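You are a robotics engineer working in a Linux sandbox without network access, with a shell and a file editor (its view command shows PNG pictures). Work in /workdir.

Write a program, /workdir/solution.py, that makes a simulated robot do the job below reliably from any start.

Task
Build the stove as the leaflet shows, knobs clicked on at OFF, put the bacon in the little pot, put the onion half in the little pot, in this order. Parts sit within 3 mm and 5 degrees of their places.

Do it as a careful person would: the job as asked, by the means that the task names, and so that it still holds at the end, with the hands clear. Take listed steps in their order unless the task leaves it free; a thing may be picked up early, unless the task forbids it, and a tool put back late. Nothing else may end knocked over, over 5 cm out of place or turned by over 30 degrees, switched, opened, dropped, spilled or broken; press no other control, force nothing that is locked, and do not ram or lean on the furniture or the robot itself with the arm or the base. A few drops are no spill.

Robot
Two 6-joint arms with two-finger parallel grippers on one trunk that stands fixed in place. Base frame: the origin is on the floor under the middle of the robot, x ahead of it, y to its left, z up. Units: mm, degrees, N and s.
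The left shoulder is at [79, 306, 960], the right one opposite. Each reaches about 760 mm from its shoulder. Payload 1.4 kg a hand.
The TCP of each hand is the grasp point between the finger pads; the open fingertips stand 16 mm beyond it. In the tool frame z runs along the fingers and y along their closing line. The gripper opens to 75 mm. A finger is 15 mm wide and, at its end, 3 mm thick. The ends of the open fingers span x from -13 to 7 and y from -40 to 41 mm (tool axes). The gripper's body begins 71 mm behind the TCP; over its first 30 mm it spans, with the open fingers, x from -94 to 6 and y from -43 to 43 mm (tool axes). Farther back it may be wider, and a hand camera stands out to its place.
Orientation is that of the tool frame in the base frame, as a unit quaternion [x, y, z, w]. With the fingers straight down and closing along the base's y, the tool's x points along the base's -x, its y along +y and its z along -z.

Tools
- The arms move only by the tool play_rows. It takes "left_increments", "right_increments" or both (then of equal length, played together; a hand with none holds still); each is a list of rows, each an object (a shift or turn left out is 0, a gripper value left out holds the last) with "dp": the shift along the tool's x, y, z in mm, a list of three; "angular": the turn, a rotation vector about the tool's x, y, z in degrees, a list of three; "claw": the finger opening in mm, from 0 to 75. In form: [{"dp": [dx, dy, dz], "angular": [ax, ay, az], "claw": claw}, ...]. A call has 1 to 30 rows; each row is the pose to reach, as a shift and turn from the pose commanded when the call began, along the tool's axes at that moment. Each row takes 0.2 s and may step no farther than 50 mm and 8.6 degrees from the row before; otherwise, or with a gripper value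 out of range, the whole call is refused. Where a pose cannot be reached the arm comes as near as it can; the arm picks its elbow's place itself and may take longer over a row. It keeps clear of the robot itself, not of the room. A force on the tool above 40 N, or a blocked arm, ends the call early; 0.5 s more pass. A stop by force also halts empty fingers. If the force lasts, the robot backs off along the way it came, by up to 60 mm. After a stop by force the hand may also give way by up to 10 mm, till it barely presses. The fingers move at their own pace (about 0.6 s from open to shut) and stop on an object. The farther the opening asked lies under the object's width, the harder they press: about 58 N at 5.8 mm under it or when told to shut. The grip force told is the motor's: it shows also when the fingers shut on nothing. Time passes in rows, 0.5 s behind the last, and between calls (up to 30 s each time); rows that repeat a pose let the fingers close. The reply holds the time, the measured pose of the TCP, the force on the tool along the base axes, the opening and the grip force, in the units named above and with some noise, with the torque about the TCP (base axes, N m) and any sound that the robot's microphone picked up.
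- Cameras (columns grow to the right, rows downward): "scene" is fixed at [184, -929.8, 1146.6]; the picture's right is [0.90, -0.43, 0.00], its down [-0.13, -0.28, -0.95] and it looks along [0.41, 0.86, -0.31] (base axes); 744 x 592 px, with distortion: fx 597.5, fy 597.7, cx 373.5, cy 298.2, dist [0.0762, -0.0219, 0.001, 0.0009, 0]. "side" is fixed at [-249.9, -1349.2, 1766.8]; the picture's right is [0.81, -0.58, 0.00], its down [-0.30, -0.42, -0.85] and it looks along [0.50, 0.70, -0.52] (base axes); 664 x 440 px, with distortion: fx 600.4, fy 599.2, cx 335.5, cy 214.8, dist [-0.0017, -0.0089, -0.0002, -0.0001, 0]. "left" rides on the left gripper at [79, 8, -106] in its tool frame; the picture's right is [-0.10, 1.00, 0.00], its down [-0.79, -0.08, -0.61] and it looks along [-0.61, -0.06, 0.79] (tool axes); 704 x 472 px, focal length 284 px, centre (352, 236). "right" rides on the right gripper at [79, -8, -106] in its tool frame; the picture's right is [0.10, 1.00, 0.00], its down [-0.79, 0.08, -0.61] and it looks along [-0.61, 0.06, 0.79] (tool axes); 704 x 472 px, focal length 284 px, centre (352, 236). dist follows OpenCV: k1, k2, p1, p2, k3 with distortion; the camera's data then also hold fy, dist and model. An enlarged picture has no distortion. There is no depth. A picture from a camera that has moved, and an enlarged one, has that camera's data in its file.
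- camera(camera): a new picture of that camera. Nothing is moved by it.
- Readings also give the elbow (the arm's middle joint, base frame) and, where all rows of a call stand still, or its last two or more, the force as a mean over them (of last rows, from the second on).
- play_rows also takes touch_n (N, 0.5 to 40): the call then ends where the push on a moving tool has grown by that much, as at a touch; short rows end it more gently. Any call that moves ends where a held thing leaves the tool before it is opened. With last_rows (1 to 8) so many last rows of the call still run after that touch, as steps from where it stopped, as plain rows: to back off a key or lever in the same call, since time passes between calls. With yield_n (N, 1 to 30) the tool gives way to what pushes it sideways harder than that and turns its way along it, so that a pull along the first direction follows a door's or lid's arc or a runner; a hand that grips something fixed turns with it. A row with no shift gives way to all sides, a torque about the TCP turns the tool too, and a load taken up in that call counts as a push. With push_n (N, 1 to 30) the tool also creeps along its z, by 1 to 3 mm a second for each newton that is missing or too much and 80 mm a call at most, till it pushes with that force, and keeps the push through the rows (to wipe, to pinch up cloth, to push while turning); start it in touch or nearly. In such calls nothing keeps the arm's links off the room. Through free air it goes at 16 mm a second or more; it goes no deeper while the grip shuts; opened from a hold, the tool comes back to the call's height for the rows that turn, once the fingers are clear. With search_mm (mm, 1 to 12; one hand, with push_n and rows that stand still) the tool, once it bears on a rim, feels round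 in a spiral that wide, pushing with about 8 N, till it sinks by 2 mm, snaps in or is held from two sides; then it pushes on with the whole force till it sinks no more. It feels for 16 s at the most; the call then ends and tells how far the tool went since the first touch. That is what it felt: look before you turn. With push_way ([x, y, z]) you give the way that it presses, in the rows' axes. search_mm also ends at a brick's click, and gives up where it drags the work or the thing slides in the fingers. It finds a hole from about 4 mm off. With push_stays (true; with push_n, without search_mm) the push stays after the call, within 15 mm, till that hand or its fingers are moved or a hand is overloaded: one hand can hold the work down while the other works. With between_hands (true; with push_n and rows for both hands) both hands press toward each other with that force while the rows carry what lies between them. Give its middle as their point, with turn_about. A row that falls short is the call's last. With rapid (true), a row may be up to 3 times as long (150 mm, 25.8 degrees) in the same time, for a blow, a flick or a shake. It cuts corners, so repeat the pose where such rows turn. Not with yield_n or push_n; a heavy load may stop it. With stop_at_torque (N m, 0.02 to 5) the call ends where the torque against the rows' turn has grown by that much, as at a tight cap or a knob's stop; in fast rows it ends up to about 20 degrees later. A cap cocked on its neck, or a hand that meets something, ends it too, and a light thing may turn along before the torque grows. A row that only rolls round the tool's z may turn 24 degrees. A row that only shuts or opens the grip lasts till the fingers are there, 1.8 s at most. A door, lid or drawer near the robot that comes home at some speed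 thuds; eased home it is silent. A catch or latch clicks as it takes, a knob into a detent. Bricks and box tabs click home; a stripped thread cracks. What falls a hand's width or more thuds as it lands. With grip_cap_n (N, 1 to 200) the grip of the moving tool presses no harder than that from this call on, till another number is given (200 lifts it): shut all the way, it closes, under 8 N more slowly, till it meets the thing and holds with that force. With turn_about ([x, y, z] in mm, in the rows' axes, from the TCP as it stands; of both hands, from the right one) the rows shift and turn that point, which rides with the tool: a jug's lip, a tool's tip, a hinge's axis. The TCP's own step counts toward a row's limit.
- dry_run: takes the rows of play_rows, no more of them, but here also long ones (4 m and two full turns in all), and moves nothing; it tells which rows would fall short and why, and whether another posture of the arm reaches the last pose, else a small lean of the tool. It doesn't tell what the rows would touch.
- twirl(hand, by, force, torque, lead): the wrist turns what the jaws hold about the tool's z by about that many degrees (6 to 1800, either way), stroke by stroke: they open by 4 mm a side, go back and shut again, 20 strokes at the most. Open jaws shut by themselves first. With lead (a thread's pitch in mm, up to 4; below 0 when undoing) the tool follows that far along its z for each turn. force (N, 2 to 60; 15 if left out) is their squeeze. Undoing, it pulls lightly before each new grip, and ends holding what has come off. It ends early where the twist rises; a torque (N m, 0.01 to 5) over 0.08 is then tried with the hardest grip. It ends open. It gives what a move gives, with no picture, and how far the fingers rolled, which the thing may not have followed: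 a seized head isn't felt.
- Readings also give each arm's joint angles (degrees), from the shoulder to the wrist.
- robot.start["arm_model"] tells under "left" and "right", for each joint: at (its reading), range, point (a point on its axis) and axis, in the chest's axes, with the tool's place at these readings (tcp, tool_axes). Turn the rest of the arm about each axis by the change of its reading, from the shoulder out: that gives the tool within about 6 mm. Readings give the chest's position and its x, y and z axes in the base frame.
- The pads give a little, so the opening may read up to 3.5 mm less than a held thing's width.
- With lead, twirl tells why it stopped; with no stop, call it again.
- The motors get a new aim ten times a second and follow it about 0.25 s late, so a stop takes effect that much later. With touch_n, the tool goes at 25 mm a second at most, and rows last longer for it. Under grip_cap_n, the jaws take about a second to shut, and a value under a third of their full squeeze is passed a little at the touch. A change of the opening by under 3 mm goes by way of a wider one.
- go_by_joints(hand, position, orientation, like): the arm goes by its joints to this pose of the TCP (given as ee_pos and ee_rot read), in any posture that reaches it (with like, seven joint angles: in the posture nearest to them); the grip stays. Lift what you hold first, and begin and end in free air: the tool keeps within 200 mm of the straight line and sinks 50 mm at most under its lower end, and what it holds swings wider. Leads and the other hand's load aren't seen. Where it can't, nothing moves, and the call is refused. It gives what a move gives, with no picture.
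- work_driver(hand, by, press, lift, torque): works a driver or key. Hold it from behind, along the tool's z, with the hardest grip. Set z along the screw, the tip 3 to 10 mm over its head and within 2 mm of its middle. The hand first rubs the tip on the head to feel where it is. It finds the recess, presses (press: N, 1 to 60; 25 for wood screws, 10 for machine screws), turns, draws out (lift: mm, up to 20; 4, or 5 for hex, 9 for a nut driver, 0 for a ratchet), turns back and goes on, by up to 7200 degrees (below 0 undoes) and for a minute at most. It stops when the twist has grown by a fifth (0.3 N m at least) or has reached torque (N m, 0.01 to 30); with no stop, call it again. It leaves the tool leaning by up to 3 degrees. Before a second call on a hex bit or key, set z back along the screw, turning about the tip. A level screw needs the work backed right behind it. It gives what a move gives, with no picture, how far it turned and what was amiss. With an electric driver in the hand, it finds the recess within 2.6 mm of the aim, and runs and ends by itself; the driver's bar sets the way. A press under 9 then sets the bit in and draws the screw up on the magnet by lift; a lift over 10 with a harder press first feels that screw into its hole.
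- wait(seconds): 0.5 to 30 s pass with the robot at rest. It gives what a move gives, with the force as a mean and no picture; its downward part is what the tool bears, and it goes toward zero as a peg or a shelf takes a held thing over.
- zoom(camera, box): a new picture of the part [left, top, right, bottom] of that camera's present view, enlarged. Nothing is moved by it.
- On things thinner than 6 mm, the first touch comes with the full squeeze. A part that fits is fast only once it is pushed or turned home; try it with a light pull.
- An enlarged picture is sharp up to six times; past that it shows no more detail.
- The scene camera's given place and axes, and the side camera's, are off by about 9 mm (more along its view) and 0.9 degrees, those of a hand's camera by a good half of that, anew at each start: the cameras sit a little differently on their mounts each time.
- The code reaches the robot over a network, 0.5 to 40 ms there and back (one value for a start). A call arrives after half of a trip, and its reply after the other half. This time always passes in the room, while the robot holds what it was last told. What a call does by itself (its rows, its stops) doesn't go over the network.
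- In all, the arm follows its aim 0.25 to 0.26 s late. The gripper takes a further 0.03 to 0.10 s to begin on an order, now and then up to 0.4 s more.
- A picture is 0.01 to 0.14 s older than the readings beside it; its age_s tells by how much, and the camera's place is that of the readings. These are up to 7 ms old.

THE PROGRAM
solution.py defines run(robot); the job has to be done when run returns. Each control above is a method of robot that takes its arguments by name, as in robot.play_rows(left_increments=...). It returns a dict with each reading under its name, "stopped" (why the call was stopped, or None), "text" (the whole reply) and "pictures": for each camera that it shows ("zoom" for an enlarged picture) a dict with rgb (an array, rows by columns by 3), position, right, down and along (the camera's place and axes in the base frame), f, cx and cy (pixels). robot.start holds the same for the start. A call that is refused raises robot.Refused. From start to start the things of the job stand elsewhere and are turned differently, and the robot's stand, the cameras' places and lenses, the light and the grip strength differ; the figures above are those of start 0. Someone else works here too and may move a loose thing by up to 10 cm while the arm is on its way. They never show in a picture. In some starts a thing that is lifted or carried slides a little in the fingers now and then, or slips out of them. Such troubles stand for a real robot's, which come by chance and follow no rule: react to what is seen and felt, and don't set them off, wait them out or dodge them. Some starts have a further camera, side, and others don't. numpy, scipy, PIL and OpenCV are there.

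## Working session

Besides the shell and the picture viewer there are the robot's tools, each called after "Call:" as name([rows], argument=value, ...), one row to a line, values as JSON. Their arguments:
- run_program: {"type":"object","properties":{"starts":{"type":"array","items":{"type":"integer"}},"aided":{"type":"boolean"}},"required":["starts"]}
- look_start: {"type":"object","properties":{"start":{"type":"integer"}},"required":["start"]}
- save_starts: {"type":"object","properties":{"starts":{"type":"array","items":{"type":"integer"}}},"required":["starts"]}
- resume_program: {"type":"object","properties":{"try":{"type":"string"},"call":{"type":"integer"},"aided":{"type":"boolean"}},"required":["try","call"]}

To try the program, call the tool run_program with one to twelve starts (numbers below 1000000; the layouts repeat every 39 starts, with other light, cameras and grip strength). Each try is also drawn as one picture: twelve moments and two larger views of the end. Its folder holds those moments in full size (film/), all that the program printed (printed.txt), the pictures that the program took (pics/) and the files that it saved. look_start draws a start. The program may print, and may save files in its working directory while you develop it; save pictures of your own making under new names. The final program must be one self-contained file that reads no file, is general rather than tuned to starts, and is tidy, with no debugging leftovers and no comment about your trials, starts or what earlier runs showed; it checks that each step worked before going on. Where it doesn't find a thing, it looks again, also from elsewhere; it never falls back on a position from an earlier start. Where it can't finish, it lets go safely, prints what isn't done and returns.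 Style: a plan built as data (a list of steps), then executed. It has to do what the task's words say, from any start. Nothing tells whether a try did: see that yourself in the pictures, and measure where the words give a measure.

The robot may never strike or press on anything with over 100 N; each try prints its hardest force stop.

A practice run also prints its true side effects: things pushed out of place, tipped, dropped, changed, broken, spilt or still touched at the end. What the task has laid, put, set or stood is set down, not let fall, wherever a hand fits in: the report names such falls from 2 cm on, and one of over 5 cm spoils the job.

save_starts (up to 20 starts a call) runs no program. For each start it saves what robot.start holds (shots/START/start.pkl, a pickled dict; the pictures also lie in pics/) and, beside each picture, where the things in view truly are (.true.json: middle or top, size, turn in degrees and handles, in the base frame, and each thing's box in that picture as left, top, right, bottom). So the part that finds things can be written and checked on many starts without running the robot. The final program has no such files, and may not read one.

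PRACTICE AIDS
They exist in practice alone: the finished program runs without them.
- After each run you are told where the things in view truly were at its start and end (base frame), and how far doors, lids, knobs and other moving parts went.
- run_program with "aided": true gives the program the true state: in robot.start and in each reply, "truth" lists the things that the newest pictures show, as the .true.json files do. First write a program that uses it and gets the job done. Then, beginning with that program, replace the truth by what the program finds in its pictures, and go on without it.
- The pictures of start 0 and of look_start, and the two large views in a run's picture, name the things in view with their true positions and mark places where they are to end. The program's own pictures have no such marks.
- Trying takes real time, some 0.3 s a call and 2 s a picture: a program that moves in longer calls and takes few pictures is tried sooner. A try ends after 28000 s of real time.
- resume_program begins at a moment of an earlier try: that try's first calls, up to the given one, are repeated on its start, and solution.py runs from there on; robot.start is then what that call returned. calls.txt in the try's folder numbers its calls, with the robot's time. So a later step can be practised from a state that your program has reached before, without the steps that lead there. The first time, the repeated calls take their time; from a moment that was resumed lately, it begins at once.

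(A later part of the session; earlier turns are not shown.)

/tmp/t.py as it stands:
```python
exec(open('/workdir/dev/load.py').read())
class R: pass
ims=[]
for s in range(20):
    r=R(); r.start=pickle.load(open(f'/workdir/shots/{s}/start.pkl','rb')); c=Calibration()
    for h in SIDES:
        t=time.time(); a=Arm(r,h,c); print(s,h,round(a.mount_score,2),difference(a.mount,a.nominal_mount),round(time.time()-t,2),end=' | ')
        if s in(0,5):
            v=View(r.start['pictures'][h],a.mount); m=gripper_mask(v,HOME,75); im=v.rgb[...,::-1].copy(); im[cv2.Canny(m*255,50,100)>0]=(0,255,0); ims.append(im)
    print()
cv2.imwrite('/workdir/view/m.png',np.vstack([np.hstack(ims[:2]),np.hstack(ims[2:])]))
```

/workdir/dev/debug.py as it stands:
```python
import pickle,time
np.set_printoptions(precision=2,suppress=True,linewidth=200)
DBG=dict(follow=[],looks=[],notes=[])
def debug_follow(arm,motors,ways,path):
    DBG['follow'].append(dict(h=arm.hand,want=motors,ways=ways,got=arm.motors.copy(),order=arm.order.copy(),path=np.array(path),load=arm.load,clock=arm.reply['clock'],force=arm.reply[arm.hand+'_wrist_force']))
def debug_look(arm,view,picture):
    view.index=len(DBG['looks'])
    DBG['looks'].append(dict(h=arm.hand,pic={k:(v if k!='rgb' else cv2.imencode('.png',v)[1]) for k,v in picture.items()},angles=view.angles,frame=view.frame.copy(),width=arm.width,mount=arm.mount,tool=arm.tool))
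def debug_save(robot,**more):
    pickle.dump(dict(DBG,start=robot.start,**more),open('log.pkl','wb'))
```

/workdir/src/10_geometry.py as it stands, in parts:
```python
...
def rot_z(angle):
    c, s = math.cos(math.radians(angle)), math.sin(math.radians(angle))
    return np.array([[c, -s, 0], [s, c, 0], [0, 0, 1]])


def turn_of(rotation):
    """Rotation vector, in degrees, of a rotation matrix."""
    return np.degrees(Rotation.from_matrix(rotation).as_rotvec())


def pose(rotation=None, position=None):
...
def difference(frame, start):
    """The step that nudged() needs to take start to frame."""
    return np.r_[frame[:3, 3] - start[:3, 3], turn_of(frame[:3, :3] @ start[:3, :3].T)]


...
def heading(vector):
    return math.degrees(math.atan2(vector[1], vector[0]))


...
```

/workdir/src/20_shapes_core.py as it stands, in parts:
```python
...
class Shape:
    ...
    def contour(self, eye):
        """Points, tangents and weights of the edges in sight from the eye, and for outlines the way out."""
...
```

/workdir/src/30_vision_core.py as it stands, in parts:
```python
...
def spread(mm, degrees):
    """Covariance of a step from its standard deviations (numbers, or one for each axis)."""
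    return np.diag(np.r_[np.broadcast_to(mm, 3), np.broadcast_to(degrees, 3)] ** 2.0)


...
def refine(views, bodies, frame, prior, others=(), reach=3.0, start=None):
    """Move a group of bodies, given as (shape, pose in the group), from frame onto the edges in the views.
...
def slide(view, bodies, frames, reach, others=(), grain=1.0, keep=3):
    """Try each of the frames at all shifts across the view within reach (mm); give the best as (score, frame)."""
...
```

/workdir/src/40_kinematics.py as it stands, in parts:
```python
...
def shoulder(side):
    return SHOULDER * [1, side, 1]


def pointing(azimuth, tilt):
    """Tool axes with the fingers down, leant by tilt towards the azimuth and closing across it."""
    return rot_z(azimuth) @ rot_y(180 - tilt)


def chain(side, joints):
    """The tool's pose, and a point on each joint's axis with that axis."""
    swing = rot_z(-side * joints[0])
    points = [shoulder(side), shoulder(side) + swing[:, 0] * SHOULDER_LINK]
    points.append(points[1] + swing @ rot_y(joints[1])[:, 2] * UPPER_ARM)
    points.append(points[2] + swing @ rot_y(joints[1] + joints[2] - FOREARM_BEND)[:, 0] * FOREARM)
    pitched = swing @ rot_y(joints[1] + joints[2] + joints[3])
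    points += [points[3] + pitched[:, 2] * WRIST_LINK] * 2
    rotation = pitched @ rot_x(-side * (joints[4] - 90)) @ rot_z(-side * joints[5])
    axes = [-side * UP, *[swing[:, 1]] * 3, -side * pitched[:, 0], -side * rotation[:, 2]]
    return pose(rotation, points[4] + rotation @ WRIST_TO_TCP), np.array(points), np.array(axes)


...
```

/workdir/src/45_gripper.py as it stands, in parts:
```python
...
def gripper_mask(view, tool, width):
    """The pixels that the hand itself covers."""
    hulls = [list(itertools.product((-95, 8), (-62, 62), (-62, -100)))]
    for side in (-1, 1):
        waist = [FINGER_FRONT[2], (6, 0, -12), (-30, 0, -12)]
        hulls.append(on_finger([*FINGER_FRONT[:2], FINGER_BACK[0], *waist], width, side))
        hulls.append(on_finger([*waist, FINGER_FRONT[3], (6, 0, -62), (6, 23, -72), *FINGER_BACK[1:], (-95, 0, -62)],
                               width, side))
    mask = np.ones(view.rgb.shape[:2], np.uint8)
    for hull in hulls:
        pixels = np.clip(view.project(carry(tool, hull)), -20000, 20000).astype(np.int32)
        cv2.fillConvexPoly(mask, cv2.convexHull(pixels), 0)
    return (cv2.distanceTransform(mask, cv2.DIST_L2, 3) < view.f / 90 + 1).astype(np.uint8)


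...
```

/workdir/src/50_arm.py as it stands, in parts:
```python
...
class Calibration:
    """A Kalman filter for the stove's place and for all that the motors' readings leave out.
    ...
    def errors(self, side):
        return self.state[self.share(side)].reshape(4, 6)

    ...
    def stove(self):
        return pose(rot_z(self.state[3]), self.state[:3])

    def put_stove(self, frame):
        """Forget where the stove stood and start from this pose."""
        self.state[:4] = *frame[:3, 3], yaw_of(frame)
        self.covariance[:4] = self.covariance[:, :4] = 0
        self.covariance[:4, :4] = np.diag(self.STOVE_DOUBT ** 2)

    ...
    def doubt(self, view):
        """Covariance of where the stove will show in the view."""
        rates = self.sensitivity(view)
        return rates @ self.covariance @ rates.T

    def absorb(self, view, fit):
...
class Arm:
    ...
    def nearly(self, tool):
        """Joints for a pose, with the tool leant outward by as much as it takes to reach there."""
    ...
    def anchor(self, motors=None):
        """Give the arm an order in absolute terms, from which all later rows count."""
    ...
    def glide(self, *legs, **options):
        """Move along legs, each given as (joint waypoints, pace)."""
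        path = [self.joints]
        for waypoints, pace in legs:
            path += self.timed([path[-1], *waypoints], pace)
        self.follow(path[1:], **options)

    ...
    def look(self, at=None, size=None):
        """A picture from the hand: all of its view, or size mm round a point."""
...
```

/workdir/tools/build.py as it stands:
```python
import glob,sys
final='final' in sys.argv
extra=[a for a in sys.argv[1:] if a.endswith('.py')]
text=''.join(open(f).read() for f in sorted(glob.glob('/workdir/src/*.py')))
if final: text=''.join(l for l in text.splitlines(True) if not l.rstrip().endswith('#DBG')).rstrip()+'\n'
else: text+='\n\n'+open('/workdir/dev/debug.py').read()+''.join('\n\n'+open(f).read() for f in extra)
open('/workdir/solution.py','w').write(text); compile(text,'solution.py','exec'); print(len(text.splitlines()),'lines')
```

View /workdir/view/m.png

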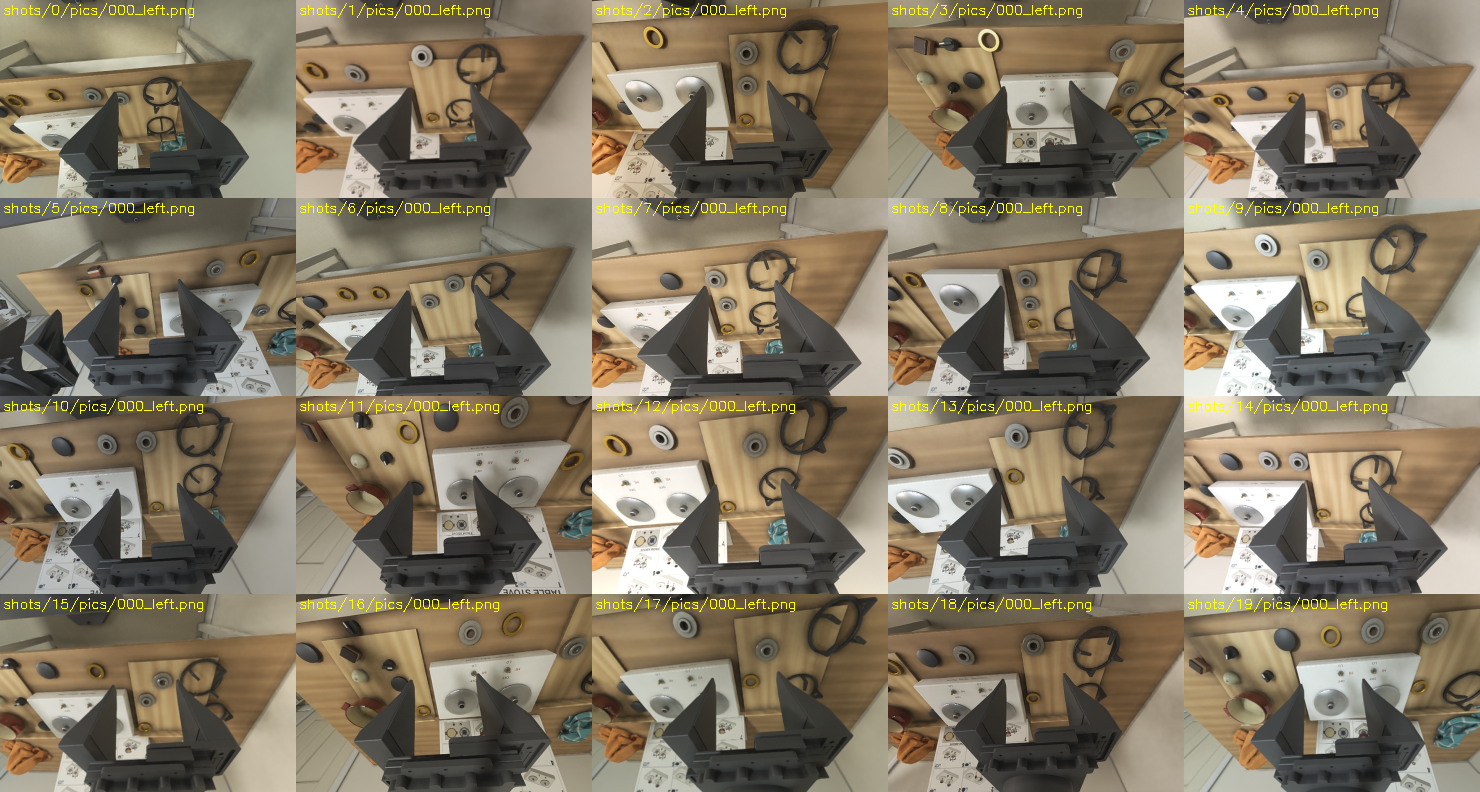

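```bash
cd /workdir; python - <<'E'
k=open('src/40_kinematics.py').read()
blk=k[k.index('def pointing'):k.index('def chain')]
open('src/40_kinematics.py','w').write(k.replace(blk,''))
g=open('src/10_geometry.py').read()
open('src/10_geometry.py','w').write(g.replace('def turn_of',blk+'def turn_of'))
E
python /tmp/t.py
```

```text
0 left 0.86 [ 1.05  0.97  0.   -0.18  0.5   0.48] 0.08 | 0 right 0.86 [ 3.93  1.28 -4.41  0.13  0.01 -0.07] 0.06 | 
1 left 0.75 [ 1.71  3.46 -5.46 -0.18  0.49 -0.45] 0.07 | 1 right 0.93 [-3.26  6.69 -0.44 -0.48  0.14  0.35] 0.07 | 
2 left 0.86 [-3.1   5.86 -2.96  0.22 -0.16 -0.06] 0.07 | 2 right 0.89 [ 2.59 -1.92  2.36  0.33 -0.33 -0.21] 0.07 | 
3 left 0.88 [-3.16 -1.46  0.37  0.49  0.12 -0.06] 0.07 | 3 right 0.87 [-7.42  3.13  4.98 -0.36  0.38 -0.24] 0.07 | 
4 left 0.81 [11.22 -1.63 -6.75 -0.09  0.12 -0.4 ] 0.06 | 4 right 0.88 [-7.23  2.46  3.9   0.16 -0.12 -0.08] 0.07 | 
5 left 0.85 [ 1.2   0.84 -6.4   0.17  0.01  0.19] 0.06 | 5 right 0.9 [ 0.31 -1.11 -5.65 -0.26 -0.12  0.2 ] 0.06 | 
6 left 0.84 [ 0.07  1.29  7.04 -0.19 -0.04 -0.12] 0.06 | 6 right 0.93 [-1.58 -0.64  1.48  0.   -0.14 -0.36] 0.06 | 
7 left 0.82 [-8.23 -0.19  8.61  0.54  0.2  -0.17] 0.06 | 7 right 0.9 [ 1.34  2.99 -0.3   0.24  0.19 -0.13] 0.06 | 
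8 left 0.91 [-5.6   0.34  5.98 -0.06 -0.   -0.11] 0.06 | 8 right 0.84 [10.77  3.99 -3.33  0.12  0.2  -0.08] 0.05 | 
9 left 0.9 [-5.64 -0.65 -5.04 -0.7   0.34  0.1 ] 0.07 | 9 right 0.9 [-2.48 -0.18  0.8  -0.19  0.06  0.21] 0.06 | 
10 left 0.87 [ 9.31  0.04 -7.4  -0.6   0.2   0.42] 0.06 | 10 right 0.87 [-3.75 -0.36 -8.57 -0.42 -0.38 -0.14] 0.06 | 
11 left 0.9 [-2.73  0.35 -3.15 -0.12 -0.24  0.04] 0.06 | 11 right 0.91 [-2.61 -2.29  3.58  0.68  0.11 -0.45] 0.06 | 
12 left 0.8 [ -2.41 -11.12   1.63   0.09   0.35   0.03] 0.06 | 12 right 0.92 [ 5.11 -0.78 -1.8   0.39  0.25 -0.04] 0.05 | 
13 left 0.87 [-3.21  6.76 -2.62 -0.06  0.02  0.04] 0.06 | 13 right 0.87 [ 2.88 -6.47 -5.37  0.69  0.31 -0.13] 0.06 | 
14 left 0.85 [-2.08 -6.63  1.28 -0.21 -0.1   0.34] 0.06 | 14 right 0.88 [-7.05 -4.62  1.51 -0.41 -0.28  0.06] 0.06 | 
15 left 0.85 [ 3.7   3.6  -0.34  0.04  0.05 -0.04] 0.06 | 15 right 0.87 [ 2.47  1.04  4.02  0.15  0.16 -0.11] 0.06 | 
16 left 0.81 [-5.25 -1.14 -0.65 -0.5   0.05  0.18] 0.06 | 16 right 0.94 [ 4.2  -0.49 -6.85 -0.39 -0.3  -0.  ] 0.05 | 
17 left 0.86 [-4.48 -7.23 -3.72 -0.62 -0.09  0.27] 0.07 | 17 right 0.86 [-6.9  -2.15  1.39  0.19 -0.56  0.14] 0.06 | 
18 left 0.92 [  1.43   2.31 -12.7   -0.17   0.03   0.28] 0.05 | 18 right 0.91 [-6.81  5.89  5.56 -0.5  -0.13  0.14] 0.06 | 
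19 left 0.88 [ 5.23  0.87 -5.72  0.05  0.09  0.08] 0.06 | 19 right 0.87 [-4.14 -0.87 -3.62  0.09  0.44 -0.2 ] 0.06 | 
```

View /workdir/view/m.png

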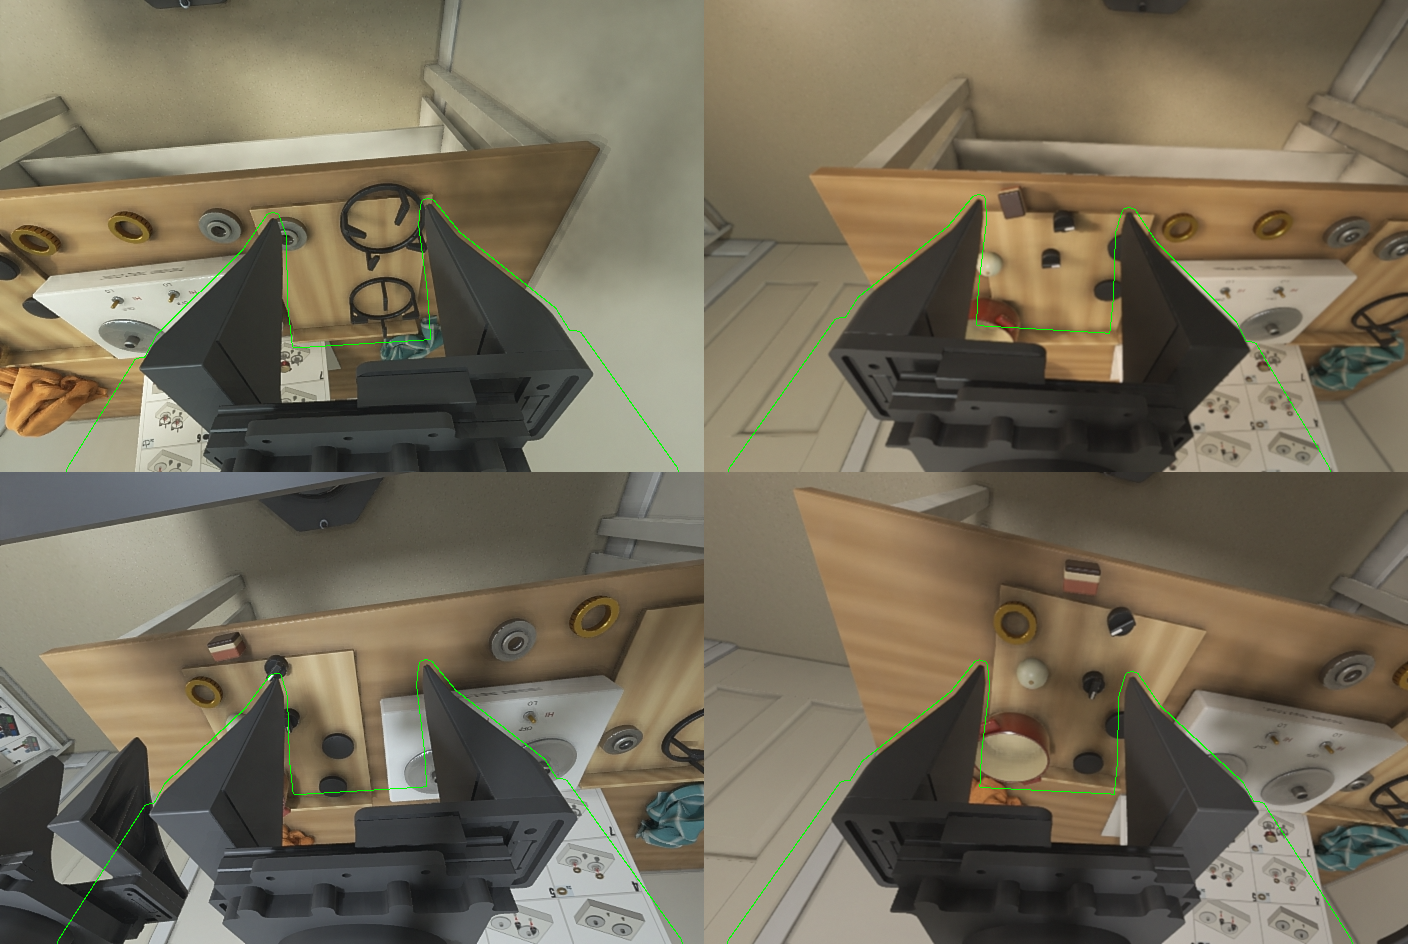

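```bash
cd /workdir; python - <<'E'
s=open('src/45_gripper.py').read()
s=s.replace("hulls = [list(itertools.product((-95, 8), (-62, 62), (-62, -100)))]","hulls = [[(x, y, z) for x, z in ((8, -61), (8, -100), (-95, -72), (-95, -100)) for y in (-62, 62)]]")
open('src/45_gripper.py','w').write(s)
E
cat > dev/x_survey.py <<'E'
def stance(arm,az,rad,z,tilt,twist=0):
    az*=arm.side
    return arm.nearly(pose(pointing(az+twist*arm.side,tilt),shoulder(arm.side)*[1,1,0]+rot_z(az)@[rad,0,z]))
def run(robot):
    cal=Calibration(); arms=[Arm(robot,h,cal) for h in SIDES]
    t=[t for t in robot.start['truth'] if t['name']=='table stove']
    if not t: print('no stove in truth'); return
    t=t[0]; cal.put_stove(pose(rot_z(t['yaw']),(*t['centre'][:2],792)))
    def sight(arm):
        v=arm.look(); D=cal.doubt(v); sd=np.sqrt(np.diag(D)); S=cal.stove; B=[(STOVE,HOME)]
        if len(v.contour([(STOVE,S)]))<80: print('  few'); return
        P=spread(np.minimum(3*sd[:3]+1,20),np.minimum(3*sd[3:]+.5,5))
        f=max((refine([v],B,S,P,reach=6 if sd[0]>3 else 3,start=x[1]) for x in slide(v,B,[S],min(45,4*sd[:3].max()+6),grain=2,keep=4)),key=lambda f:f.score)
        print(arm.hand,'score %.2f n %d'%(f.score,f.count),difference(f.frame,S),sd)
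        if f.score>.45: cal.absorb(v,f)
    for arm in arms: arm.anchor(stance(arm,40,260,1010,0))
    for arm in arms:
        for st in [(30,340,1000,5),(0,340,1030,15),(0,235,1010,0),(-35,330,1010,5),(-50,400,1030,15)]:
            arm.glide(([stance(arm,*st)],45),rest=2); sight(arm)
        to=cal.stove[:3,3]-shoulder(arm.side); az=heading(to); d=np.hypot(*to[:2])
        for tw,tilt,back,z in [(35,10,50,910),(-35,25,110,900)]:
            arm.glide(([stance(arm,az*arm.side-tw/5,min(d-back,520),z,tilt,tw)],45),rest=2); sight(arm)
        arm.glide(([stance(arm,0,300,1000,0),stance(arm,40,260,1010,0)],45))
    print(cal.state[:4],t['centre'],t['yaw']); print(cal.errors(1),cal.errors(-1))
    debug_save(robot,state=cal.state,cov=cal.covariance)
E
python tools/build.py dev/x_survey.py
```

```text
972 lines
```

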